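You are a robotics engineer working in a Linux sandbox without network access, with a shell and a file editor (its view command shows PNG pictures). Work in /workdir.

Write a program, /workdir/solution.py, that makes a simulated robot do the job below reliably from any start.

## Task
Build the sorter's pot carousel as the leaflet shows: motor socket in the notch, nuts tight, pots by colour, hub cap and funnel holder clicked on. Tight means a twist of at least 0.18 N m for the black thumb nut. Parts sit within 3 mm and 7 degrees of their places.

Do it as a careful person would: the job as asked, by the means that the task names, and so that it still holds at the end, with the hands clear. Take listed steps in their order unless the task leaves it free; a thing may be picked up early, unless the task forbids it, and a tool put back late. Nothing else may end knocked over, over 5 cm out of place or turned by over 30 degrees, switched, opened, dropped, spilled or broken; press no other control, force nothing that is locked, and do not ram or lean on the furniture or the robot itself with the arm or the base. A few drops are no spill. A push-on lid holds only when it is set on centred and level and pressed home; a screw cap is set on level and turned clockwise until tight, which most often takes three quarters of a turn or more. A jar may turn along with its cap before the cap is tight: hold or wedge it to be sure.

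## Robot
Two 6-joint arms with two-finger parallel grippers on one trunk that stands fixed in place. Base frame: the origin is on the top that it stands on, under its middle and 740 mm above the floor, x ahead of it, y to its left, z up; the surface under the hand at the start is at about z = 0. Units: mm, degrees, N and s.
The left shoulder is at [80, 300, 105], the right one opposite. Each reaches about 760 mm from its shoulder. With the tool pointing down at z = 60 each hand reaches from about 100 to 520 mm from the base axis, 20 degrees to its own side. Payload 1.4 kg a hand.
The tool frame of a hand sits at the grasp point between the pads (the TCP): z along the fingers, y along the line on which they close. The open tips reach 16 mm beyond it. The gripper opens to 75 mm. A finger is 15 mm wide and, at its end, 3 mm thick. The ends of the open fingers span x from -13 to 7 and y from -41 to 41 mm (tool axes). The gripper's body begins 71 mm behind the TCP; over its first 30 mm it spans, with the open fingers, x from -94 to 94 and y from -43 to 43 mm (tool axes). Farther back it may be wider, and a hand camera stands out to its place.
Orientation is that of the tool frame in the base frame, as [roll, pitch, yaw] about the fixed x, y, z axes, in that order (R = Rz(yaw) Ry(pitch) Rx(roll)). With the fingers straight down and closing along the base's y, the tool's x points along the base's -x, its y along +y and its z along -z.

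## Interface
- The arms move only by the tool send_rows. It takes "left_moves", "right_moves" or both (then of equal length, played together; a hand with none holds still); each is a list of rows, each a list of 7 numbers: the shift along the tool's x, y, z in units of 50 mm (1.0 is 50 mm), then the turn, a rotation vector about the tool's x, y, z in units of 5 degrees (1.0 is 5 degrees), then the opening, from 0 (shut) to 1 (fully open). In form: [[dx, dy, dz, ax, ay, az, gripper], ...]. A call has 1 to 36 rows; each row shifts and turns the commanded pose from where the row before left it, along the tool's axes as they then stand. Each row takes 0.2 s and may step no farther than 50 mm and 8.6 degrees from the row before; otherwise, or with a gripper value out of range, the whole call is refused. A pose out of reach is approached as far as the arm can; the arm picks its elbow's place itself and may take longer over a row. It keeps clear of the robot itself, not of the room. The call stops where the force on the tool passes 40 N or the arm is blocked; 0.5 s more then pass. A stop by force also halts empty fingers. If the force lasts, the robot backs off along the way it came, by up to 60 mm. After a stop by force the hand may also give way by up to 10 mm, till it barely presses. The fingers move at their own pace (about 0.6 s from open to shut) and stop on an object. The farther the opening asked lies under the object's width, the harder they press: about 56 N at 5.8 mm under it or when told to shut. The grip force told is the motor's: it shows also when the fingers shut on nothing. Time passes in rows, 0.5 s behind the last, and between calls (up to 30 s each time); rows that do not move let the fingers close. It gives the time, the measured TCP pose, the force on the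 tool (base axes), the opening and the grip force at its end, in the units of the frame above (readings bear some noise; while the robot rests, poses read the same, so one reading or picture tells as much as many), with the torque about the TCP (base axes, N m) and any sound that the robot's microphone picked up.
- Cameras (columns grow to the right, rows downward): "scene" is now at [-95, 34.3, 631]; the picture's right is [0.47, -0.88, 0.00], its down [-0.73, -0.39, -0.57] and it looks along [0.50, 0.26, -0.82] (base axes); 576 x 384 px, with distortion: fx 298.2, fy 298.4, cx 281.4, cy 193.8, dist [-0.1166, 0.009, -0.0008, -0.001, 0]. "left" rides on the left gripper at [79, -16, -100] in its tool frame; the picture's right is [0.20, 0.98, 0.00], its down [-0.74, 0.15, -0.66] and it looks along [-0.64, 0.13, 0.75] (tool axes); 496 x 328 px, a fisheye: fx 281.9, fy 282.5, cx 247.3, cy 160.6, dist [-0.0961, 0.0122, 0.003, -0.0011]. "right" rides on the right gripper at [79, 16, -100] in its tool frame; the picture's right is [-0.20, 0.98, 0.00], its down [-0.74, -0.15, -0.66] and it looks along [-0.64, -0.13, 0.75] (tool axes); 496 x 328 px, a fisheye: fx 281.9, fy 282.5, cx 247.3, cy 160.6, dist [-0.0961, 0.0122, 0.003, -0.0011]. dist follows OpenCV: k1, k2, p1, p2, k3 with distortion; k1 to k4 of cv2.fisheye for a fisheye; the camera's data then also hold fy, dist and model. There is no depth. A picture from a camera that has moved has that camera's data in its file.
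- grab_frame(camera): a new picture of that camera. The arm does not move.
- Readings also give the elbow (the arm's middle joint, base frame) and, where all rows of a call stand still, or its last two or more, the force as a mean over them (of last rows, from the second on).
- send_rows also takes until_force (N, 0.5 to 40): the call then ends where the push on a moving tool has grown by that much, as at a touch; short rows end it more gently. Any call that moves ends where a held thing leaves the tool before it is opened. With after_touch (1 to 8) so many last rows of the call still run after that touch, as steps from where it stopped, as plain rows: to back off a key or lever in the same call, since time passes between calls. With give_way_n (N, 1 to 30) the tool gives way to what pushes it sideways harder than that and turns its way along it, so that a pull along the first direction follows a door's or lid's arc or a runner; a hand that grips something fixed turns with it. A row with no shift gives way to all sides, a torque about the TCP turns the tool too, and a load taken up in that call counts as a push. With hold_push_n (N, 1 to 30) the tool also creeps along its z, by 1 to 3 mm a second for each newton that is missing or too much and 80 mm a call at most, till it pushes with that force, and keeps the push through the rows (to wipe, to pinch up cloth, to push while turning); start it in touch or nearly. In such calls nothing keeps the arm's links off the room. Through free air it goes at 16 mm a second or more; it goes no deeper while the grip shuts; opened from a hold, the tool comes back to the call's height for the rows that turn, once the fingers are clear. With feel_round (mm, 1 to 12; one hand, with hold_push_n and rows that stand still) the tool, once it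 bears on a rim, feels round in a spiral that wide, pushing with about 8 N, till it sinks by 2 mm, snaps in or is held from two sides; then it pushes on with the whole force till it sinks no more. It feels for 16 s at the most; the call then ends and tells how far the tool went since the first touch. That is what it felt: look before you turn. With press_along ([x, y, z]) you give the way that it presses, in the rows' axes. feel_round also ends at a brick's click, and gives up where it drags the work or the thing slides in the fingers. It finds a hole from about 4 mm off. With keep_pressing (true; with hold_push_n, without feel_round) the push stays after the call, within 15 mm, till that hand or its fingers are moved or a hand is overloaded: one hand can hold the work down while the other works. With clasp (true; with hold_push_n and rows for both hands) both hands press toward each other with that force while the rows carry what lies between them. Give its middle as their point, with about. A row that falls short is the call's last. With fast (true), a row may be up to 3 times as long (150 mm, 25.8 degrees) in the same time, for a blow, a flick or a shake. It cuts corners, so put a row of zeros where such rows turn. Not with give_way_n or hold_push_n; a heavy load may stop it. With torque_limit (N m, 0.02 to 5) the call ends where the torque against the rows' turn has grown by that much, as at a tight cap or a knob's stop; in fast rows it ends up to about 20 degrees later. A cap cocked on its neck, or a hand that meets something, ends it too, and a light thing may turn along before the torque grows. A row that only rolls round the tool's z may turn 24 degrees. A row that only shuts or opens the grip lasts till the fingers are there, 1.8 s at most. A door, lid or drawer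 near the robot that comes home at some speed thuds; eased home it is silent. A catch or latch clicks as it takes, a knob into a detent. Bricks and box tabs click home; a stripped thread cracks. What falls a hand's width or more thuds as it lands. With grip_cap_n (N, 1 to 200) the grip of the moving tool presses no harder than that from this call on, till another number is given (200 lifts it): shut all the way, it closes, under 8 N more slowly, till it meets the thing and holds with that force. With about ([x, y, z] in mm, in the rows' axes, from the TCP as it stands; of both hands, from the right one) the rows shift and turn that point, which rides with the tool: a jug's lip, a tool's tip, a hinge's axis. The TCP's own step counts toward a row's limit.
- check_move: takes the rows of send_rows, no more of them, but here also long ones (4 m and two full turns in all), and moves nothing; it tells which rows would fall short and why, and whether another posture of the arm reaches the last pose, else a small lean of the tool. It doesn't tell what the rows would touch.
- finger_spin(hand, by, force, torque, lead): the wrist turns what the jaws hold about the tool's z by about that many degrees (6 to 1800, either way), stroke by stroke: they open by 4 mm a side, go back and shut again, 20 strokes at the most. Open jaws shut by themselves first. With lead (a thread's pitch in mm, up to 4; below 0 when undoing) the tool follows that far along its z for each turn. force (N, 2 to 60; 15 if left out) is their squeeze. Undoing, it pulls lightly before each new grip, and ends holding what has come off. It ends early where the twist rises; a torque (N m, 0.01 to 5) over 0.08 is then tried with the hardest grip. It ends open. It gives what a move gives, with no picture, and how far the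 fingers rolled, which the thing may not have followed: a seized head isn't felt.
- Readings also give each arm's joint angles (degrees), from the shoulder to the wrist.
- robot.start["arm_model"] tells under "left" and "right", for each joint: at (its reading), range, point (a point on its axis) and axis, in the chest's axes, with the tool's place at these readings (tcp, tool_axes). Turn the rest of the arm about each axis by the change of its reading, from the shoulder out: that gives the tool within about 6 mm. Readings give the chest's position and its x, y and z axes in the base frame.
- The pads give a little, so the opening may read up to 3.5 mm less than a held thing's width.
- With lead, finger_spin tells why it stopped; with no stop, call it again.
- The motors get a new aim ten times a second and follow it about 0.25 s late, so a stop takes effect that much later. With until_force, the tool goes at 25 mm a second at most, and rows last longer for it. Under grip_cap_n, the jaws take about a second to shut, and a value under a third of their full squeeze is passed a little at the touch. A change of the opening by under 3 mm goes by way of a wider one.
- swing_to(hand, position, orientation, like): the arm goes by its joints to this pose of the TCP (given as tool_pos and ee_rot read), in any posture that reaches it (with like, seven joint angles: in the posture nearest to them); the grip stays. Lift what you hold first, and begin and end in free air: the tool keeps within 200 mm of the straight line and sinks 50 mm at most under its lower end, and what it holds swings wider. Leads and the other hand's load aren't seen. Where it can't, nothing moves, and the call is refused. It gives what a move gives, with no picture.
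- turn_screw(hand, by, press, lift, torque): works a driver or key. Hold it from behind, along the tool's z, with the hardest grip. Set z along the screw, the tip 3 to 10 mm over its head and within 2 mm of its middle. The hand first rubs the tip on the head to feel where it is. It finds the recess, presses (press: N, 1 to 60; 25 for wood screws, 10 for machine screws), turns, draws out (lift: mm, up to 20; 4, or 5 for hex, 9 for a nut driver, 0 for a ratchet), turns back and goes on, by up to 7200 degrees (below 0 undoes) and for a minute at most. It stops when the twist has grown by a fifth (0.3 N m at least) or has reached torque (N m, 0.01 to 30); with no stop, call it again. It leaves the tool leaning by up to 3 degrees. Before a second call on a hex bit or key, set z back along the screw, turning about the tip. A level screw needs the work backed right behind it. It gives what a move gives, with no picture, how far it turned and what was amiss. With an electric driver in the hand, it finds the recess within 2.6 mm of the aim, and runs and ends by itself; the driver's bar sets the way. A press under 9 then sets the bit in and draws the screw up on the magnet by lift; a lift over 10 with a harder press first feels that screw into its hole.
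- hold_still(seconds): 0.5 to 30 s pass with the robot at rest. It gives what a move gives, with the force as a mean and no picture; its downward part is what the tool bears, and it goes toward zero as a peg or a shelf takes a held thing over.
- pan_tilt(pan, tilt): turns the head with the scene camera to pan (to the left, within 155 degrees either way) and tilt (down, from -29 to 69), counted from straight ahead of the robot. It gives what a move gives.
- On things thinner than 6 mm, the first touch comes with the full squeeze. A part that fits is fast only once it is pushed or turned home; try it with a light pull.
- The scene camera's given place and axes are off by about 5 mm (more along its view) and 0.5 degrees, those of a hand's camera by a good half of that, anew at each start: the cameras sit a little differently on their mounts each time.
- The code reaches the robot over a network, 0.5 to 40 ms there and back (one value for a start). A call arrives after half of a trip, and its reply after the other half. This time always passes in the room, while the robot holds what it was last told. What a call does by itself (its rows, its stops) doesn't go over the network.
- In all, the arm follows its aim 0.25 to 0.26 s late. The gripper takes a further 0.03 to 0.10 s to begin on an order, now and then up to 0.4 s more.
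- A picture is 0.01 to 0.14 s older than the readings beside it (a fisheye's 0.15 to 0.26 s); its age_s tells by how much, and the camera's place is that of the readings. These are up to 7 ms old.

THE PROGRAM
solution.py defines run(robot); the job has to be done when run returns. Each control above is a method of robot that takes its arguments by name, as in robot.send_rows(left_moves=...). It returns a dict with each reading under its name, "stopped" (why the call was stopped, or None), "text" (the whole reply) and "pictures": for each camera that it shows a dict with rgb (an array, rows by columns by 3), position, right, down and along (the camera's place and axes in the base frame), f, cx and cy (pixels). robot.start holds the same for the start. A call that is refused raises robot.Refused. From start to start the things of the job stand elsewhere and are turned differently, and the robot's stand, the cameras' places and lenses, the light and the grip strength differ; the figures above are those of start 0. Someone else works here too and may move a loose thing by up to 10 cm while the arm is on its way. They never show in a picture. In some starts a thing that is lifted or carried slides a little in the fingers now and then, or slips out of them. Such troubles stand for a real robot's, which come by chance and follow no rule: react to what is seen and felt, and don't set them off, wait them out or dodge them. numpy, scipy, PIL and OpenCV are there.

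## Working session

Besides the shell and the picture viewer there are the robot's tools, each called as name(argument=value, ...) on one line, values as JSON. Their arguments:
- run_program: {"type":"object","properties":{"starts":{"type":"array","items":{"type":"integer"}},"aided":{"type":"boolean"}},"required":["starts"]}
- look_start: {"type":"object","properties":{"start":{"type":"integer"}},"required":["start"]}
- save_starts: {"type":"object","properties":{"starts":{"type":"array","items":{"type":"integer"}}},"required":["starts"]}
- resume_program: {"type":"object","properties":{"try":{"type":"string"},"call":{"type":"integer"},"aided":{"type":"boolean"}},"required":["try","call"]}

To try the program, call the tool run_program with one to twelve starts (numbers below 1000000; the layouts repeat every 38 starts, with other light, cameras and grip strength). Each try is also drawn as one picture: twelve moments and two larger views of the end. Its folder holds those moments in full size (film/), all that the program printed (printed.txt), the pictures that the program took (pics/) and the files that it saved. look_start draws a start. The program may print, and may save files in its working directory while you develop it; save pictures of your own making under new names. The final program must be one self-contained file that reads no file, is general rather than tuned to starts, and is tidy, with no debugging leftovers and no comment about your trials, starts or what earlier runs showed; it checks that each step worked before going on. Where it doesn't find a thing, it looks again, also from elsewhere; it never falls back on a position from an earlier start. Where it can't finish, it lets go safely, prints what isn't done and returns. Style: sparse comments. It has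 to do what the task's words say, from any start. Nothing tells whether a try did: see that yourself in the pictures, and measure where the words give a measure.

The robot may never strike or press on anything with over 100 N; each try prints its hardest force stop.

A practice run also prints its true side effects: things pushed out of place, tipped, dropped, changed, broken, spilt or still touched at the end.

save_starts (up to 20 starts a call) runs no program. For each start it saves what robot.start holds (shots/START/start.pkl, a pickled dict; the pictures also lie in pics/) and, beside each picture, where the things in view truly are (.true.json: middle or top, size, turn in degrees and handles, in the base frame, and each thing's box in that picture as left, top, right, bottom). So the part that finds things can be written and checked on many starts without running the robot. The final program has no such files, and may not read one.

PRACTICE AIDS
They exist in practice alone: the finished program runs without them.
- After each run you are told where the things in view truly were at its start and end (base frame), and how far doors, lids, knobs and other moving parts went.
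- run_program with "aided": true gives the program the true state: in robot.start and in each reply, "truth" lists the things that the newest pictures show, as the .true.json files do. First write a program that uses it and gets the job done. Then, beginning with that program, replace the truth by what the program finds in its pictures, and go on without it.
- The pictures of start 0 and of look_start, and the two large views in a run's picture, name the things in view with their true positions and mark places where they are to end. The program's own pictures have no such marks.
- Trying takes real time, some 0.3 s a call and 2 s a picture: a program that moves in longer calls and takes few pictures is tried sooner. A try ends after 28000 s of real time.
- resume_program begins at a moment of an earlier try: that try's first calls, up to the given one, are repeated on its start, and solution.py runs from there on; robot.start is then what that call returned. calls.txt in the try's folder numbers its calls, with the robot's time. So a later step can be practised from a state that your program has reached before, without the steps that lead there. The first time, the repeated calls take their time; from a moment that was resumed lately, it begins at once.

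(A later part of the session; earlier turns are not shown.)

View /workdir/view/m0.png

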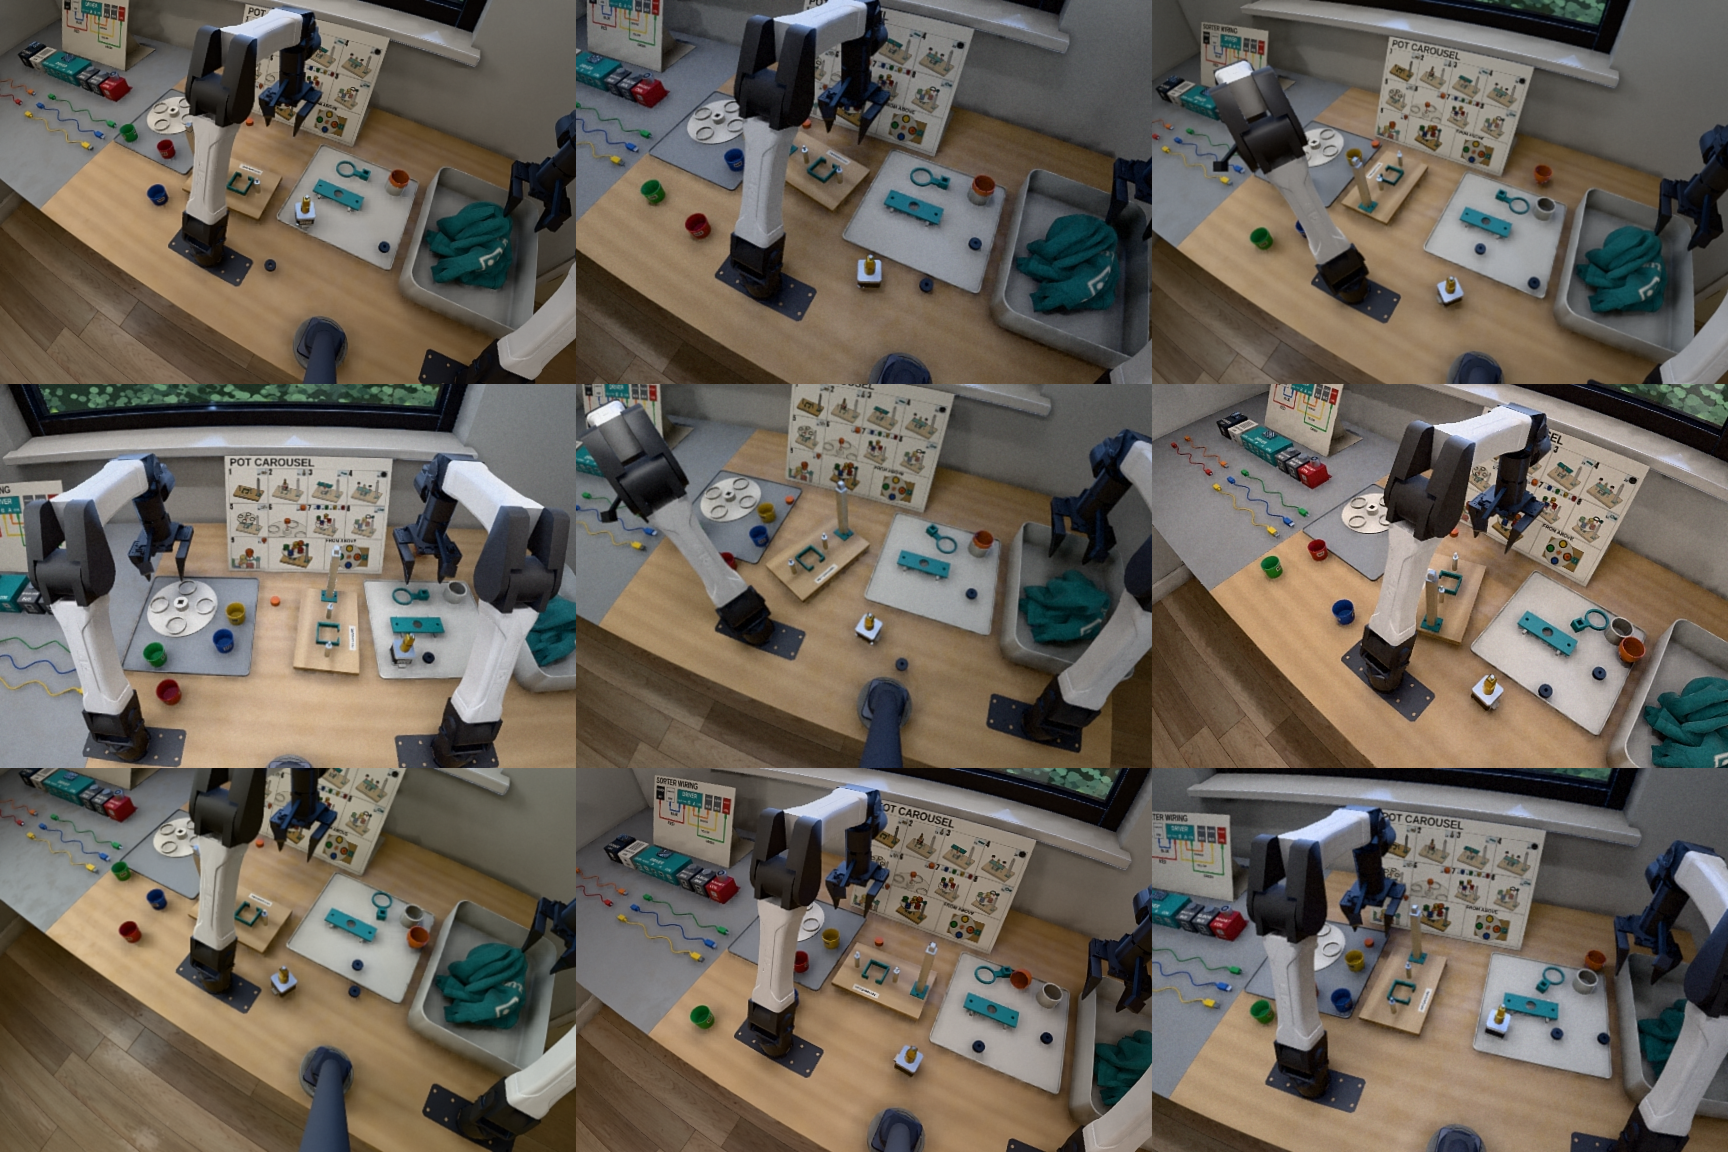

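```bash
cd /workdir && mkdir -p src && cat > src/x_base.py <<'E'
import numpy as np, cv2, pickle, time
from scipy.spatial.transform import Rotation as Rot
np.set_printoptions(precision=2, suppress=True, linewidth=170)

def unit(v):
    v=np.asarray(v,float); return v/np.linalg.norm(v)
def rz(a): return Rot.from_euler('z',a,degrees=True).as_matrix()
def down(yaw=0,lean=0):
    return rz(yaw)@Rot.from_euler('y',-lean,degrees=True).as_matrix()@np.diag([-1.,1,-1])
def pose(r,h): return np.array(r[h+'_tool_pos'],float),Rot.from_euler('xyz',r[h+'_ee_rot'],degrees=True).as_matrix()
def eul(R): return [float(a) for a in Rot.from_matrix(R).as_euler('xyz',degrees=True)]
def rows_to(p0,R0,p1,R1,g,step=40,turn=8):
    rv=Rot.from_matrix(R0.T@R1).as_rotvec(degrees=True)
    n=int(max(1,np.ceil(np.linalg.norm(p1-p0)/step),np.ceil(np.linalg.norm(rv)/turn)))
    out=[];R=R0;dR=Rot.from_rotvec(rv/n,degrees=True).as_matrix()
    for i in range(n):
        out.append([float(x) for x in [*(R.T@(p1-p0)/n/50),*(rv/n/5),g]]);R=R@dR
    return out
E
cat > src/x1.py <<'E'
def run(robot):
    r=robot.start; h='left'
    def go(p,R,g=1):
        nonlocal r
        p=np.array(p,float)
        p0,R0=pose(r,h)
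        r=robot.send_rows(**{h+'_moves':rows_to(p0,R0,p,R,g)})
        p1,R1=pose(r,h)
        print('want',p,'got',p1,'err',p1-p,Rot.from_matrix(R1@R.T).as_rotvec(degrees=True),r['stopped'],r[h+'_joint angles'],list(r['pictures']),r['time'])
    go([400,295,220],down(0,10))
    print(r['text'])
    for i in range(3):
        r=robot.send_rows(left_moves=[[0,0,0,0,0,0,1]]); print(pose(r,h)[0],r['time'])
    for z in (290,210):
      for y in ((120,20,-80,-160) if z==290 else (-160,-80,20,120)):
        go([520 if z==290 else 490,y,z],down(-15,35))
        q=robot.grab_frame(camera='left')
    print(q['text'])
E
cat src/x_base.py src/x1.py > solution.py; python3 - <<'E'
import json
for s in (3,7,1):
  for c in ['scene','left','right']:
    for t in json.load(open(f'/workdir/shots/{s}/pics/000_{c}.true.json'))['things']:
        if 'leaf' in t['name'] or 'tray' in t['name']: print(s,t)
E
```

```text
3 {'name': 'white motor tray', 'centre': [350.0, -333.0, 20.0], 'size': [290.0, 280.0, 40.0], 'yaw': -90.0, 'tilt': 0, 'foot_top_z': [0.0, 40.0], 'box': [362, 196, 479, 298]}
3 {'name': 'grey pot tray', 'centre': [350.0, 233.0, 5.0], 'size': [290.0, 280.0, 10.0], 'yaw': -90.0, 'tilt': 0, 'foot_top_z': [0.0, 10.0], 'box': [120, 192, 259, 293]}
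3 {'name': 'white motor tray', 'centre': [350.0, -333.0, 20.0], 'size': [290.0, 280.0, 40.0], 'yaw': -90.0, 'tilt': 0, 'foot_top_z': [0.0, 40.0]}
3 {'name': 'grey pot tray', 'centre': [350.0, 233.0, 5.0], 'size': [290.0, 280.0, 10.0], 'yaw': -90.0, 'tilt': 0, 'foot_top_z': [0.0, 10.0], 'box': [-24, -104, 467, 169]}
3 {'name': 'white motor tray', 'centre': [350.0, -333.0, 20.0], 'size': [290.0, 280.0, 40.0], 'yaw': -90.0, 'tilt': 0, 'foot_top_z': [0.0, 40.0], 'box': [-22, -112, 440, 171]}
3 {'name': 'grey pot tray', 'centre': [350.0, 233.0, 5.0], 'size': [290.0, 280.0, 10.0], 'yaw': -90.0, 'tilt': 0, 'foot_top_z': [0.0, 10.0], 'box': [505, 64, 534, 134]}
7 {'name': 'grey pot tray', 'centre': [350.0, 433.0, 5.0], 'size': [290.0, 280.0, 10.0], 'yaw': -90.0, 'tilt': 0, 'foot_top_z': [0.0, 10.0], 'box': [151, 131, 291, 224]}
7 {'name': 'grey pot tray', 'centre': [350.0, 433.0, 5.0], 'size': [290.0, 280.0, 10.0], 'yaw': -90.0, 'tilt': 0, 'foot_top_z': [0.0, 10.0], 'box': [221, -122, 533, 208]}
7 {'name': 'grey pot tray', 'centre': [350.0, 433.0, 5.0], 'size': [290.0, 280.0, 10.0], 'yaw': -90.0, 'tilt': 0, 'foot_top_z': [0.0, 10.0]}
1 {'name': 'carousel leaflet', 'centre': [606.0, 318.0, 133.0], 'size': [420.0, 193.0, 265.0], 'yaw': -90.0, 'tilt': 0, 'foot_top_z': [0.0, 265.0], 'box': [225, -7, 402, 157]}
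1 {'name': 'carousel leaflet', 'centre': [606.0, 318.0, 133.0], 'size': [420.0, 193.0, 265.0], 'yaw': -90.0, 'tilt': 0, 'foot_top_z': [0.0, 265.0], 'box': [-18, 161, 471, 421]}
1 {'name': 'carousel leaflet', 'centre': [606.0, 318.0, 133.0], 'size': [420.0, 193.0, 265.0], 'yaw': -90.0, 'tilt': 0, 'foot_top_z': [0.0, 265.0], 'box': [472, 105, 533, 247]}
```

```bash
cd /workdir && cat > src/x1.py <<'E'
def run(robot):
    r=robot.start; h='left'
    def go(p,R,g=1):
        nonlocal r
        p=np.array(p,float)
        p0,R0=pose(r,h)
        r=robot.send_rows(**{h+'_moves':rows_to(p0,R0,p,R,g)})
        p1,R1=pose(r,h)
        print('want',p,'got',p1,'err',p1-p,Rot.from_matrix(R1@R.T).as_rotvec(degrees=True),r['stopped'],r[h+'_joint angles'],list(r['pictures']),r['time'])
    go([420,300,260],down(0,23))
    print(r['text'])
    for i in range(3):
        r=robot.send_rows(left_moves=[[0,0,0,0,0,0,1]]); print(pose(r,h)[0],r['time'])
    ys=[490,390,290,190]
    for z in (280,200,120):
      for y in ys:
        go([515+z*0.51-48,y,z],down(-12,23))
        q=robot.grab_frame(camera='left')
      ys=ys[::-1]
    print(q['text'])
E
cat src/x_base.py src/x1.py > solution.py
```

```text
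(no output)
```

run_program(starts=[0], aided=true)

```text
start 0: the program ran to its end; ended at 15 s after 28 calls; force stops 0; side effects: club tee is still touched; picture: runs/004_start0/film.png
truly, at the start (base frame, mm): carousel base middle [245.0, 356.0, 94.0], turned 94.0 degrees; stepper motor middle [241.0, 148.0, 53.0], turned -57.0 degrees; motor plate middle [342.0, 102.0, 15.0], turned -90.0 degrees; turntable middle [388.0, 675.0, 15.0], turned -90.0 degrees; red sorting pot middle [251.0, 582.0, 22.0], turned -65.0 degrees; yellow sorting pot middle [402.0, 547.0, 22.0], turned 9.0 degrees; green sorting pot middle [248.0, 731.0, 22.0], turned -90.0 degrees; blue sorting pot middle [121.0, 500.0, 18.0], turned -23.0 degrees; feed funnel middle [438.0, -21.0, 31.0], turned -90.0 degrees; black thumb nut middle [100.0, 163.0, 7.0], turned 168.0 degrees; black thumb nut middle [258.0, -47.0, 11.0], turned 119.0 degrees; hub cap middle [468.0, 442.0, 8.0], turned 155.0 degrees; funnel holder middle [435.0, 97.0, 14.0], turned -90.0 degrees; teal club t-shirt middle [355.0, -240.0, 37.0], its own corners (two of the hem, then the upper outer ends) [[416.0, -252.0, 6.0], [338.0, -264.0, 6.0], [341.0, -142.0, 5.0], [393.0, -317.0, 6.0]], the middle of its top edge [242.0, -190.0, 6.0], 19% lying open; shirt basket middle [340.0, -232.0, 40.0], turned 180.0 degrees; carousel leaflet middle [612.0, 340.0, 133.0], turned -88.0 degrees
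truly, at the end (base frame, mm): carousel base middle [245.0, 356.0, 94.0], turned 94.0 degrees; stepper motor middle [241.0, 148.0, 53.0], turned -57.0 degrees; motor plate middle [342.0, 102.0, 15.0], turned -90.0 degrees; turntable middle [388.0, 675.0, 15.0], turned -90.0 degrees; red sorting pot middle [251.0, 582.0, 22.0], turned -65.0 degrees; yellow sorting pot middle [402.0, 547.0, 22.0], turned 9.0 degrees; green sorting pot middle [248.0, 731.0, 22.0], turned -90.0 degrees; blue sorting pot middle [121.0, 500.0, 18.0], turned -23.0 degrees; feed funnel middle [438.0, -21.0, 31.0], turned -90.0 degrees; black thumb nut middle [100.0, 163.0, 7.0], turned 168.0 degrees; black thumb nut middle [258.0, -47.0, 11.0], turned 119.0 degrees; hub cap middle [468.0, 442.0, 8.0], turned 155.0 degrees; funnel holder middle [435.0, 97.0, 14.0], turned -90.0 degrees; teal club t-shirt middle [354.0, -240.0, 37.0], its own corners (two of the hem, then the upper outer ends) [[416.0, -252.0, 6.0], [338.0, -264.0, 6.0], [341.0, -142.0, 5.0], [393.0, -317.0, 6.0]], the middle of its top edge [242.0, -190.0, 6.0], 19% lying open; shirt basket middle [340.0, -232.0, 40.0], turned -180.0 degrees; carousel leaflet middle [612.0, 340.0, 133.0], turned -88.0 degrees
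5.2, -1.0, 2.6]
left_ft_torque: [0.04, 0.04, 0.02]
left_opening: 75.0
left_finger_force: 0.0
left_joint angles: [0.5, 17.6, 0.0, 53.7, 86.6, 89.8, 0.5]
left_elbow: [160.0, 299.0, 356.8]
right_tool_pos: [397.5, -296.4, 120.2]
right_ee_rot: [179.8, -1.7, 179.7]
right_wrist_force: [0.6, 1.5, -1.0]
right_ft_torque: [0.0, 0.0, 0.02]
right_opening: 75.0
right_finger_force: 0.1
right_joint angles: [0.4, 26.3, 0.0, 73.5, 81.9, 89.8, 0.8]
right_elbow: [196.9, -299.1, 342.1]
left joints allow a turn about the tool's z of: [120.0, -120.0]
chest position: [-0.0, -0.1, 105.1]
chest axes: [[1.0, 0.0, 0.0], [0.0, 1.0, 0.0], [0.0, 0.0, 1.0]]
head pan, tilt: [27.9, 55.6]
[422.1 296.2 253.3] 2.2
[422.1 296.3 253.4] 2.9
[422.1 296.3 253.4] 3.6
want [609.8 490.  280. ] got [428.5 307.5 263.1] err [-181.3 -182.5  -16.9] [-0.21 -1.09 11.66] None [-1.3, 18.6, 0.0, 50.0, 87.3, 89.3, -1.5] [] 4.3
want [609.8 390.  280. ] got [438.  311.  258.2] err [-171.8  -79.   -21.8] [ 0.27 -0.84 10.86] None [-1.7, 21.0, 0.0, 47.9, 87.4, 89.2, -2.7] [] 5.1
want [609.8 290.  280. ] got [442.5 310.8 259.8] err [-167.3   20.8  -20.2] [ 0.21 -1.34 10.66] None [-1.7, 22.0, 0.0, 46.2, 87.5, 89.1, -2.9] [] 6.0
want [609.8 190.  280. ] got [444.1 309.  258.2] err [-165.7  119.   -21.8] [ 0.31 -1.25 10.5 ] None [-1.4, 22.4, 0.0, 45.9, 87.5, 89.2, -2.8] [] 6.7
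want [569. 190. 200.] got [480.9 278.  242. ] err [-88.1  88.   42. ] [-0.28 -1.88  7.2 ] None [2.8, 30.6, 0.0, 37.7, 86.8, 89.1, -1.7] [] 7.7
want [569. 290. 200.] got [498.7 278.6 233.1] err [-70.3 -11.4  33.1] [-0.12 -2.51  6.22] None [2.7, 34.7, 0.0, 33.5, 86.3, 88.9, -2.9] [] 8.4
want [569. 390. 200.] got [507.7 287.  231.1] err [ -61.3 -103.    31.1] [-0.37 -3.39  5.48] None [1.3, 36.4, 0.0, 31.4, 85.9, 87.9, -4.7] [] 9.1
want [569. 490. 200.] got [509.2 311.7 226.3] err [ -59.8 -178.3   26.3] [ 0.05 -2.95  5.05] None [-1.9, 36.9, 0.0, 31.5, 85.9, 86.6, -8.2] [] 9.9
want [528.2 490.  120. ] got [523.8 489.9 112.1] err [-4.4 -0.1 -7.9] [0.21 1.9  0.02] None [-23.6, 51.3, 0.0, 33.2, 78.2, 77.8, -33.7] [] 11.6
want [528.2 390.  120. ] got [527.1 390.2 112.6] err [-1.1  0.2 -7.4] [-0.92  1.01 -0.66] None [-12.5, 38.0, 0.0, 56.7, 65.4, 79.8, -23.1] [] 12.8
want [528.2 290.  120. ] got [527.5 290.4 121.9] err [-0.7  0.4  1.9] [ 0.18 -0.04 -0.02] None [0.7, 33.4, 0.0, 62.3, 61.7, 85.8, -10.5] [] 13.9
want [528.2 190.  120. ] got [529.4 189.9 126.7] err [ 1.2 -0.1  6.7] [ 0.02 -1.64 -0.04] None [13.4, 35.6, 0.0, 58.2, 61.6, 90.9, 1.1] [] 15.1
taken
```

```bash
cd /workdir && ls runs/004_start0 runs/004_start0/pics && head -40 runs/004_start0/printed.txt && head -30 runs/004_start0/calls.txt | cut -c1-200
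```

```text
runs/004_start0:
calls.txt
film
film.png
pics
printed.txt
solution.py

runs/004_start0/pics:
000_left.json
000_left.png
000_right.json
000_right.png
000_scene.json
000_scene.png
006_left.json
006_left.png
009_left.json
009_left.png
011_left.json
011_left.png
013_left.json
013_left.png
015_left.json
015_left.png
017_left.json
017_left.png
019_left.json
019_left.png
021_left.json
021_left.png
024_left.json
024_left.png
026_left.json
026_left.png
028_left.json
028_left.png
030_left.json
030_left.png
want [420. 300. 260.] got [422.2 296.2 253.2] err [ 2.2 -3.8 -6.8] [-0.37  0.9  -0.15] None [0.5, 17.6, 0.0, 53.7, 86.6, 89.8, 0.5] [] 1.4
time: 1.4
left_tool_pos: [422.2, 296.2, 253.2]
left_ee_rot: [-179.6, 22.1, 180.0]
left_wrist_force: [5.2, -1.0, 2.6]
left_ft_torque: [0.04, 0.04, 0.02]
left_opening: 75.0
left_finger_force: 0.0
left_joint angles: [0.5, 17.6, 0.0, 53.7, 86.6, 89.8, 0.5]
left_elbow: [160.0, 299.0, 356.8]
right_tool_pos: [397.5, -296.4, 120.2]
right_ee_rot: [179.8, -1.7, 179.7]
right_wrist_force: [0.6, 1.5, -1.0]
right_ft_torque: [0.0, 0.0, 0.02]
right_opening: 75.0
right_finger_force: 0.1
right_joint angles: [0.4, 26.3, 0.0, 73.5, 81.9, 89.8, 0.8]
right_elbow: [196.9, -299.1, 342.1]
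left joints allow a turn about the tool's z of: [120.0, -120.0]
chest position: [-0.0, -0.1, 105.1]
chest axes: [[1.0, 0.0, 0.0], [0.0, 1.0, 0.0], [0.0, 0.0, 1.0]]
head pan, tilt: [27.9, 55.6]
[422.1 296.2 253.3] 2.2
[422.1 296.3 253.4] 2.9
[422.1 296.3 253.4] 3.6
want [609.8 490.  280. ] got [428.5 307.5 263.1] err [-181.3 -182.5  -16.9] [-0.21 -1.09 11.66] None [-1.3, 18.6, 0.0, 50.0, 87.3, 89.3, -1.5] [] 4.3
want [609.8 390.  280. ] got [438.  311.  258.2] err [-171.8  -79.   -21.8] [ 0.27 -0.84 10.86] None [-1.7, 21.0, 0.0, 47.9, 87.4, 89.2, -2.7] [] 5.1
want [609.8 290.  280. ] got [442.5 310.8 259.8] err [-167.3   20.8  -20.2] [ 0.21 -1.34 10.66] None [-1.7, 22.0, 0.0, 46.2, 87.5, 89.1, -2.9] [] 6.0
want [609.8 190.  280. ] got [444.1 309.  258.2] err [-165.7  119.   -21.8] [ 0.31 -1.25 10.5 ] None [-1.4, 22.4, 0.0, 45.9, 87.5, 89.2, -2.8] [] 6.7
want [569. 190. 200.] got [480.9 278.  242. ] err [-88.1  88.   42. ] [-0.28 -1.88  7.2 ] None [2.8, 30.6, 0.0, 37.7, 86.8, 89.1, -1.7] [] 7.7
want [569. 290. 200.] got [498.7 278.6 233.1] err [-70.3 -11.4  33.1] [-0.12 -2.51  6.22] None [2.7, 34.7, 0.0, 33.5, 86.3, 88.9, -2.9] [] 8.4
want [569. 390. 200.] got [507.7 287.  231.1] err [ -61.3 -103.    31.1] [-0.37 -3.39  5.48] None [1.3, 36.4, 0.0, 31.4, 85.9, 87.9, -4.7] [] 9.1
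want [569. 490. 200.] got [509.2 311.7 226.3] err [ -59.8 -178.3   26.3] [ 0.05 -2.95  5.05] None [-1.9, 36.9, 0.0, 31.5, 85.9, 86.6, -8.2] [] 9.9
want [528.2 490.  120. ] got [523.8 489.9 112.1] err [-4.4 -0.1 -7.9] [0.21 1.9  0.02] None [-23.6, 51.3, 0.0, 33.2, 78.2, 77.8, -33.7] [] 11.6
want [528.2 390.  120. ] got [527.1 390.2 112.6] err [-1.1  0.2 -7.4] [-0.92  1.01 -0.66] None [-12.5, 38.0, 0.0, 56.7, 65.4, 79.8, -23.1] [] 12.8
want [528.2 290.  120. ] got [527.5 290.4 121.9] err [-0.7  0.4  1.9] [ 0.18 -0.04 -0.02] None [0.7, 33.4, 0.0, 62.3, 61.7, 85.8, -10.5] [] 13.9
want [528.2 190.  120. ] got [529.4 189.9 126.7] err [ 1.2 -0.1  6.7] [ 0.02 -1.64 -0.04] None [13.4, 35.6, 0.0, 58.2, 61.6, 90.9, 1.1] [] 15.1
taken
1 1.4 s send_rows
2 2.2 s send_rows
3 2.9 s send_rows
4 3.6 s send_rows
5 4.3 s send_rows
6 4.4 s grab_frame
7 5.1 s send_rows
8 5.1 s grab_frame
9 6.0 s send_rows
10 6.0 s grab_frame
11 6.7 s send_rows
12 6.7 s grab_frame
13 7.7 s send_rows
14 7.7 s grab_frame
15 8.4 s send_rows
16 8.4 s grab_frame
17 9.1 s send_rows
18 9.2 s grab_frame
19 9.9 s send_rows
20 9.9 s grab_frame
21 11.6 s send_rows
22 11.7 s grab_frame
23 12.8 s send_rows
24 12.8 s grab_frame
25 13.9 s send_rows
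26 13.9 s grab_frame
27 15.1 s send_rows
28 15.1 s grab_frame
```

View /workdir/runs/004_start0/film.png

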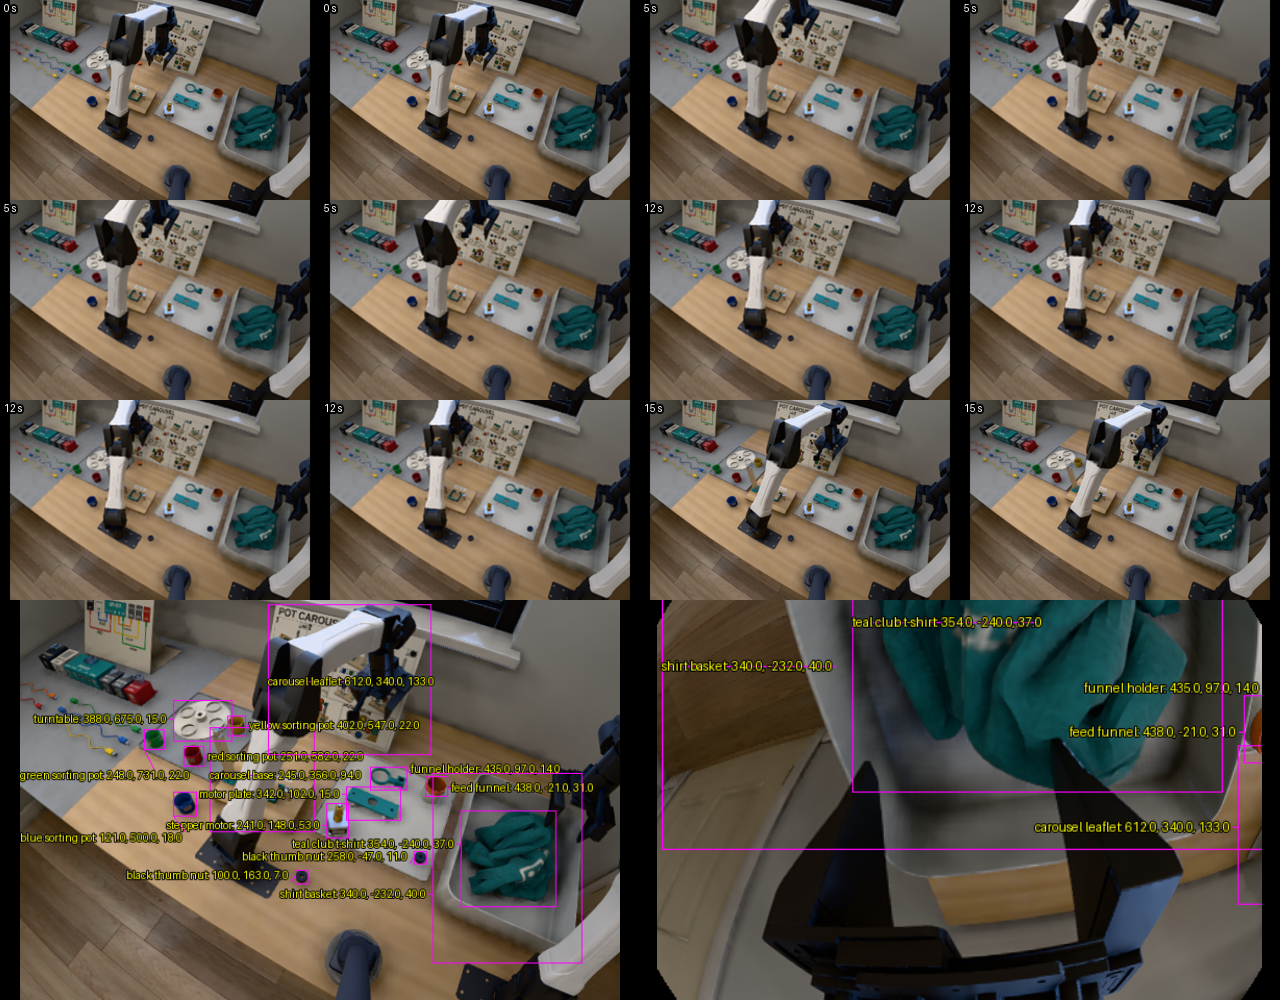

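```bash
cd /workdir && cat > tools/mont.py <<'E'
import sys,cv2,numpy as np
# mont.py out cols scale [rot] files...
out,cols,sc=sys.argv[1],int(sys.argv[2]),float(sys.argv[3]);fs=sys.argv[4:];rot=False
if fs[0]=='rot': rot=True;fs=fs[1:]
ims=[]
for f in fs:
    im=cv2.imread(f)
    if rot: im=im[::-1,::-1].copy()
    im=cv2.resize(im,None,fx=sc,fy=sc,interpolation=cv2.INTER_CUBIC)
    cv2.putText(im,f.split('/')[-1][:-4],(4,14),0,0.5,(0,255,255),1)
    ims.append(im)
H=max(i.shape[0] for i in ims);W=max(i.shape[1] for i in ims)
rows=(len(ims)+cols-1)//cols
M=np.zeros((rows*H,cols*W,3),np.uint8)
for k,i in enumerate(ims): M[k//cols*H:k//cols*H+i.shape[0],k%cols*W:k%cols*W+i.shape[1]]=i
cv2.imwrite(out,M)
E
P=runs/004_start0/pics; python3 tools/mont.py view/a.png 2 2 rot $P/024_left.png $P/026_left.png $P/028_left.png $P/030_left.png
```

```text
(no output)
```

View /workdir/view/a.png

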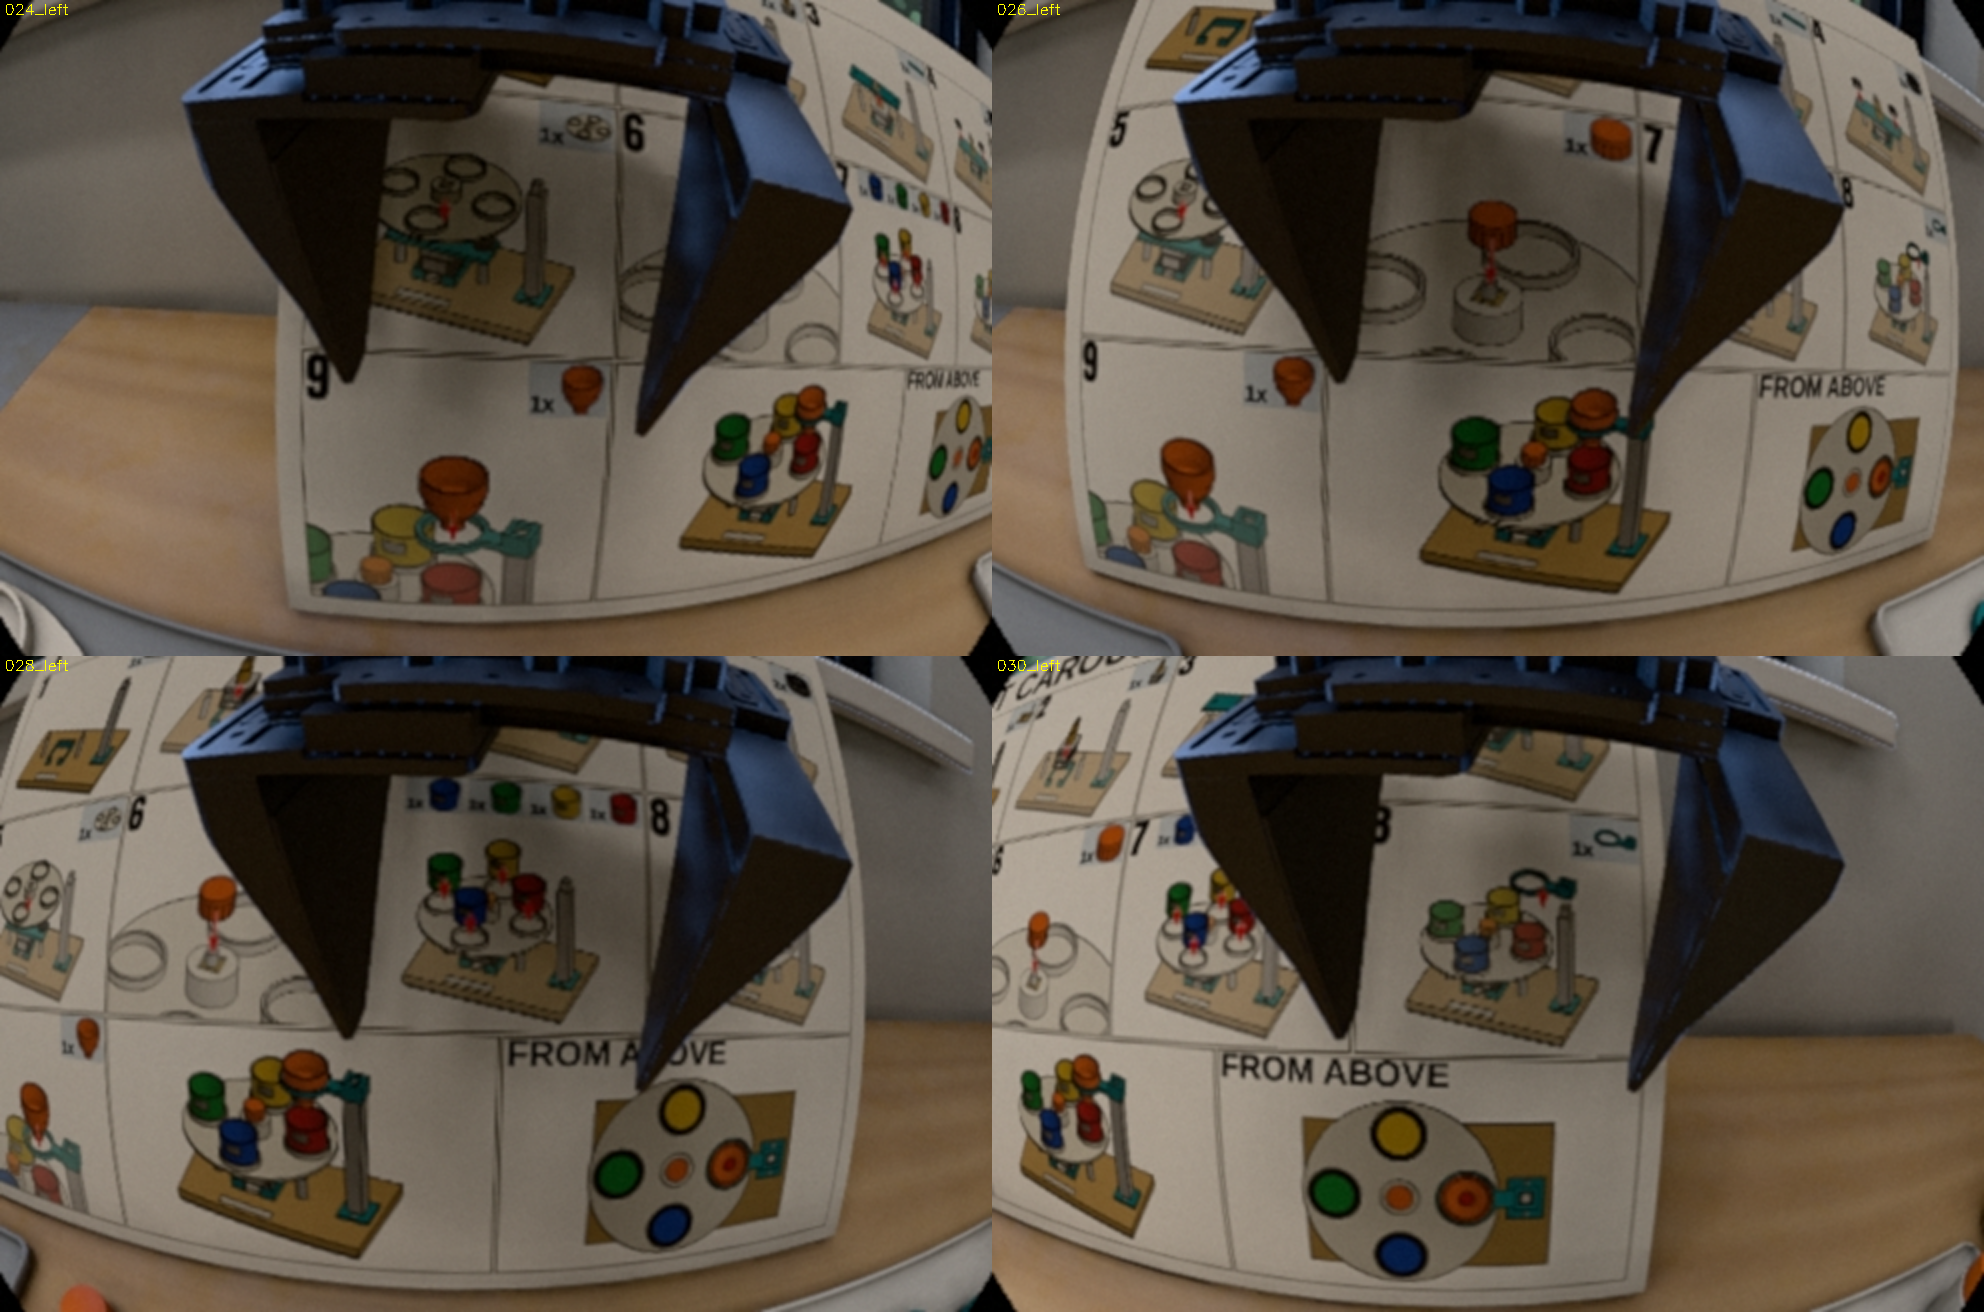

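```bash
cd /workdir && cat > src/kin.py <<'E'
import numpy as np
from scipy.spatial.transform import Rotation as Rot

SIDE = {'left': 1.0, 'right': -1.0}
LO = np.array([-148., -88, 2, -88, 2, -118])
HI = np.array([173., 118, 175, 88, 178, 118])


def rx(a):
    c, s = np.cos(np.radians(a)), np.sin(np.radians(a))
    return np.array([[1, 0, 0], [0, c, -s], [0, s, c]])


def ry(a):
    c, s = np.cos(np.radians(a)), np.sin(np.radians(a))
    return np.array([[c, 0, s], [0, 1, 0], [-s, 0, c]])


def rz(a):
    c, s = np.cos(np.radians(a)), np.sin(np.radians(a))
    return np.array([[c, -s, 0], [s, c, 0], [0, 0, 1]])


def tf(R=None, p=(0, 0, 0)):
    T = np.eye(4)
    if R is not None:
        T[:3, :3] = R
    T[:3, 3] = p
    return T

K = [74.0, 44.0, 165.0]
def chain(hand, q):
    s = SIDE[hand]
    steps = [tf(rz(-s * q[0]), (60, 300 * s, 64)), tf(ry(q[1]), (20, 0, 41)), tf(ry(q[2]), (0, 0, 264)),
             tf(ry(q[3]), (-60, 0, 245)), tf(rx(-s * (q[4] - 90)), (0, 0, K[0])), tf(rz(-s * q[5])), tf(None, (K[1], 0, K[2]))]
    out, T = [], np.eye(4)
    for S in steps:
        T = T @ S
        out.append(T)
    return out

def fk(hand, q):
    return chain(hand, q)[-1]
E
cat > tools/chk.py <<'E'
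import sys; sys.path.insert(0,'src')
from kin import *
import kin,pickle
from scipy.optimize import least_squares
np.set_printoptions(precision=2,suppress=True,linewidth=160)
D=[]
for s in range(38):
    d=pickle.load(open(f'shots/{s}/start.pkl','rb'))
    for h in SIDE:
        m=d['arm_model'][h]; q=np.delete(m['at'],2)
        D.append((s,h,q,np.array(m['tcp'])+d['chest position'],np.array(m['tool_axes']).T,d[h+'_tool_pos'],d['chest position']))
def f(k):
    kin.K[:]=k
    return np.concatenate([fk(h,q)[:3,3]-p for s,h,q,p,R,_,_ in D])
r=least_squares(f,[74,44,165]);print(r.x,np.abs(r.fun).max())
for s,h,q,p,R,p2,c in D[:20]:
    T=fk(h,q);print(s,h,q,T[:3,3]-p,Rot.from_matrix(T[:3,:3].T@R).as_rotvec(degrees=True),p2,c)
for s in range(0,38,5):
    d=pickle.load(open(f'shots/{s}/start.pkl','rb'))
    for c,p in d['pictures'].items():
        ex=''
        if c!='scene':
            R=Rot.from_euler('xyz',d[c+'_ee_rot'],degrees=True).as_matrix()
            ex=(R.T@(p['position']-d[c+'_tool_pos']),R.T@p['along'],R.T@p['right'])
        print(s,c,p['f'],p['cx'],p['cy'],p['dist']*100,p['rgb'].shape,p['position'] if c=='scene' else '',ex, d['head pan, tilt'] if c=='scene' else '')
E
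python3 tools/chk.py
python3 - <<'E'
import cv2,numpy as np,pickle,json
# crop the FROM ABOVE panel via the leaflet plane
import sys
ims=[]
for s in range(38):
    d=pickle.load(open(f'/workdir/shots/{s}/start.pkl','rb'));p=d['pictures']['scene']
    th=json.load(open(f'/workdir/shots/{s}/pics/000_scene.true.json'))['things']
    yp=[t for t in th if t['name']=='motor plate'][0]['centre'][1]
    y0=round((yp-2)/100)*100+240
    u,v=np.meshgrid(np.arange(240),np.arange(110))
    P=np.stack([515+(110-v)*.45,y0+0-u*1.,(110-v)*.89],-1).reshape(-1,3)
    R=np.array([p['right'],p['down'],p['along']])
    uv=cv2.projectPoints((P-p['position'])@R.T,np.zeros(3),np.zeros(3),np.array([[p['f'],0,p['cx']],[0,p['fy'],p['cy']],[0,0,1]]),p['dist'])[0].reshape(110,240,2).astype(np.float32)
    im=cv2.remap(p['rgb'][...,::-1],uv[...,0],uv[...,1],cv2.INTER_CUBIC);cv2.putText(im,str(s),(0,12),0,.5,(0,255,255));ims.append(im)
ims+= [ims[0]*0]*2
cv2.imwrite('/workdir/view/a.png',np.vstack([np.hstack(ims[i*5:i*5+5]) for i in range(8)]))
E
```

```text
[ 75.28  44.   164.96] 0.3952324608111297
0 left [ 0.55 25.25 76.53 79.02 89.55  0.63] [ 0.02  0.08 -0.09] [-0. -0.  0.] [397.2, 295.0, 112.8] [-0.0, -0.1, 105.1]
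0 right [ 0.38 26.3  73.52 81.84 89.78  0.75] [-0.04  0.05 -0.05] [ 0. -0. -0.] [397.8, -296.5, 120.1] [-0.0, -0.1, 105.1]
1 left [ 0.49 25.24 78.09 77.28 89.59  0.66] [-0.08 -0.18  0.05] [0. 0. 0.] [398.1, 295.5, 105.9] [0.1, 0.2, 105.0]
1 right [ 0.48 26.3  73.56 81.97 89.57  0.56] [-0.15 -0.21  0.03] [ 0. -0.  0.] [396.8, -295.6, 120.1] [0.1, 0.2, 105.0]
2 left [-62.13  21.71  82.1   75.77  90.51 -61.71] [-0.16  0.01 -0.07] [ 0.01  0.01 -0.  ] [188.6, 629.1, 110.0] [0.2, 0.0, 105.1]
2 right [ 0.46 26.31 73.66 81.85 89.65  0.68] [-0.23  0.04 -0.08] [-0.   -0.01  0.  ] [397.1, -295.8, 119.5] [0.2, 0.0, 105.1]
3 left [ 0.6  25.18 76.68 79.06 89.6   0.68] [ 0.03 -0.1  -0.11] [-0.   -0.01  0.01] [396.6, 294.7, 112.8] [-0.1, 0.1, 105.1]
3 right [ 0.41 26.29 73.75 81.83 89.7   0.8 ] [ 0.1  -0.11 -0.1 ] [-0.   -0.   -0.01] [396.9, -296.1, 119.4] [-0.1, 0.1, 105.1]
4 left [-62.11  21.71  81.84  75.94  90.41 -61.73] [-0.12 -0.02  0.17] [ 0.01  0.   -0.  ] [189.1, 629.0, 111.1] [0.1, -0.0, 104.9]
4 right [ 0.5  26.35 73.55 82.17 89.58  0.88] [-0.03  0.02  0.18] [-0.    0.01  0.  ] [396.1, -294.9, 120.0] [0.1, -0.0, 104.9]
5 left [ 0.51 25.66 72.5  83.81 89.54  0.58] [-0.11 -0.13  0.11] [0. 0. 0.] [393.1, 295.3, 128.7] [0.1, 0.2, 104.9]
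5 right [ 0.45 25.51 74.07 81.57 89.68  0.59] [-0.07 -0.18  0.16] [ 0. -0.  0.] [396.4, -295.9, 122.5] [0.1, 0.2, 104.9]
6 left [ 0.48 25.35 76.25 79.49 89.48  0.59] [-0.1   0.13 -0.35] [-0.01 -0.    0.  ] [396.6, 295.1, 113.6] [0.1, -0.1, 105.4]
6 right [ 0.46 26.27 73.65 81.66 89.41 -0.67] [-0.11  0.1  -0.4 ] [-0.01 -0.01 -0.  ] [397.9, -296.1, 119.9] [0.1, -0.1, 105.4]
7 left [ 0.59 25.41 75.56 79.74 89.51  0.64] [-0.09  0.01 -0.02] [ 0. -0.  0.] [398.2, 294.7, 116.0] [0.1, 0.0, 105.1]
7 right [ 0.45 26.21 73.39 82.75 89.64  0.73] [-0.06 -0.08 -0.06] [-0.   -0.01 -0.01] [394.4, -295.7, 121.9] [0.1, 0.0, 105.1]
8 left [ 0.52 25.26 77.76 78.14 89.53  0.58] [-0.11 -0.05  0.03] [0.01 0.   0.  ] [396.0, 295.2, 107.7] [0.1, 0.1, 105.0]
8 right [ 0.55 25.5  73.63 81.46 89.46  0.42] [-0.04 -0.07 -0.01] [-0.  0.  0.] [398.4, -294.9, 123.8] [0.1, 0.1, 105.0]
9 left [11.78 25.65 69.89 86.29 89.64 11.63] [ 0.04 -0.12 -0.12] [-0.01  0.01 -0.01] [384.0, 222.3, 140.4] [-0.0, 0.1, 105.2]
9 right [ 0.5  26.34 73.87 81.85 89.36  0.34] [ 0.05 -0.06 -0.17] [0.   0.01 0.01] [396.3, -295.2, 118.7] [-0.0, 0.1, 105.2]
0 scene 298.2 281.4 193.8 [-11.66   0.9   -0.08  -0.1    0.  ] (384, 576, 3) [-95.   34.3 631. ]  [27.9, 55.6]
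0 right 281.9 247.3 160.6 [-9.61  1.22  0.3  -0.11] (328, 496, 3)  (array([  78.64,   16.72, -100.65]), array([-0.64, -0.13,  0.75]), array([-0.2 ,  0.98, -0.  ])) 
0 left 281.9 247.3 160.6 [-9.61  1.22  0.3  -0.11] (328, 496, 3)  (array([  78.44,  -16.47, -100.7 ]), array([-0.64,  0.13,  0.75]), array([ 0.2 ,  0.98, -0.  ])) 
5 scene 345.0 281.4 193.8 [-11.66   0.9   -0.08  -0.1    0.  ] (384, 576, 3) [-98.   50.1 639. ]  [39.0, 49.6]
5 right 281.9 247.3 160.6 [-9.61  1.22  0.3  -0.11] (328, 496, 3)  (array([  78.25,   16.69, -100.5 ]), array([-0.64, -0.13,  0.75]), array([-0.2 ,  0.98, -0.  ])) 
5 left 281.9 247.3 160.6 [-9.61  1.22  0.3  -0.11] (328, 496, 3)  (array([  79.02,  -16.78, -101.49]), array([-0.64,  0.13,  0.75]), array([0.2 , 0.98, 0.  ])) 
10 scene 311.2 281.4 193.8 [-11.66   0.9   -0.08  -0.1    0.  ] (384, 576, 3) [-99.3  32.6 626. ]  [28.2, 59.6]
10 right 281.9 247.3 160.6 [-9.61  1.22  0.3  -0.11] (328, 496, 3)  (array([  78.73,   15.94, -100.34]), array([-0.64, -0.13,  0.76]), array([-0.2 ,  0.98,  0.  ])) 
10 left 281.9 247.3 160.6 [-9.61  1.22  0.3  -0.11] (328, 496, 3)  (array([  78.89,  -15.84, -101.06]), array([-0.64,  0.13,  0.75]), array([0.2 , 0.98, 0.  ])) 
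15 scene 322.3 281.4 193.8 [-11.66   0.9   -0.08  -0.1    0.  ] (384, 576, 3) [-94.8  34.8 631.5]  [28.1, 55.2]
15 right 281.9 247.3 160.6 [-9.61  1.22  0.3  -0.11] (328, 496, 3)  (array([ 77.8 ,  15.14, -99.43]), array([-0.64, -0.13,  0.75]), array([-0.2 ,  0.98, -0.  ])) 
15 left 281.9 247.3 160.6 [-9.61  1.22  0.3  -0.11] (328, 496, 3)  (array([  79.21,  -16.23, -101.27]), array([-0.64,  0.13,  0.75]), array([ 0.2 ,  0.98, -0.  ])) 
20 scene 343.9 281.4 193.8 [-11.66   0.9   -0.08  -0.1    0.  ] (384, 576, 3) [-88.3  -6.5 629.1]  [-5.2, 57.0]
20 right 281.9 247.3 160.6 [-9.61  1.22  0.3  -0.11] (328, 496, 3)  (array([  78.9 ,   15.33, -100.5 ]), array([-0.64, -0.13,  0.75]), array([-0.2 ,  0.98, -0.  ])) 
20 left 281.9 247.3 160.6 [-9.61  1.22  0.3  -0.11] (328, 496, 3)  (array([  79.37,  -16.33, -100.69]), array([-0.64,  0.13,  0.75]), array([0.2 , 0.98, 0.  ])) 
25 scene 341.0 281.4 193.8 [-11.66   0.9   -0.08  -0.1    0.  ] (384, 576, 3) [-99.4  51.8 639.1]  [40.5, 49.5]
25 right 281.9 247.3 160.6 [-9.61  1.22  0.3  -0.11] (328, 496, 3)  (array([  78.57,   17.07, -100.79]), array([-0.64, -0.13,  0.75]), array([-0.2 ,  0.98,  0.  ])) 
25 left 281.9 247.3 160.6 [-9.61  1.22  0.3  -0.11] (328, 496, 3)  (array([  77.94,  -16.67, -100.84]), array([-0.64,  0.13,  0.75]), array([0.21, 0.98, 0.  ])) 
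30 scene 299.3 281.4 193.8 [-11.66   0.9   -0.08  -0.1    0.  ] (384, 576, 3) [-88.4  34.3 638.6]  [25.6, 49.9]
30 right 281.9 247.3 160.6 [-9.61  1.22  0.3  -0.11] (328, 496, 3)  (array([  77.96,   16.04, -100.79]), array([-0.64, -0.14,  0.75]), array([-0.21,  0.98,  0.  ])) 
30 left 281.9 247.3 160.6 [-9.61  1.22  0.3  -0.11] (328, 496, 3)  (array([  79.07,  -16.65, -101.2 ]), array([-0.64,  0.13,  0.75]), array([0.2 , 0.98, 0.  ])) 
35 scene 303.8 281.4 193.8 [-11.66   0.9   -0.08  -0.1    0.  ] (384, 576, 3) [-80.2  -3.1 639.3]  [-2.2, 49.3]
35 right 281.9 247.3 160.6 [-9.61  1.22  0.3  -0.11] (328, 496, 3)  (array([  77.91,   16.01, -100.53]), array([-0.64, -0.13,  0.75]), array([-0.2 ,  0.98, -0.  ])) 
35 left 281.9 247.3 160.6 [-9.61  1.22  0.3  -0.11] (328, 496, 3)  (array([  78.92,  -16.29, -101.37]), array([-0.64,  0.13,  0.75]), array([ 0.2 ,  0.98, -0.  ])) 
```

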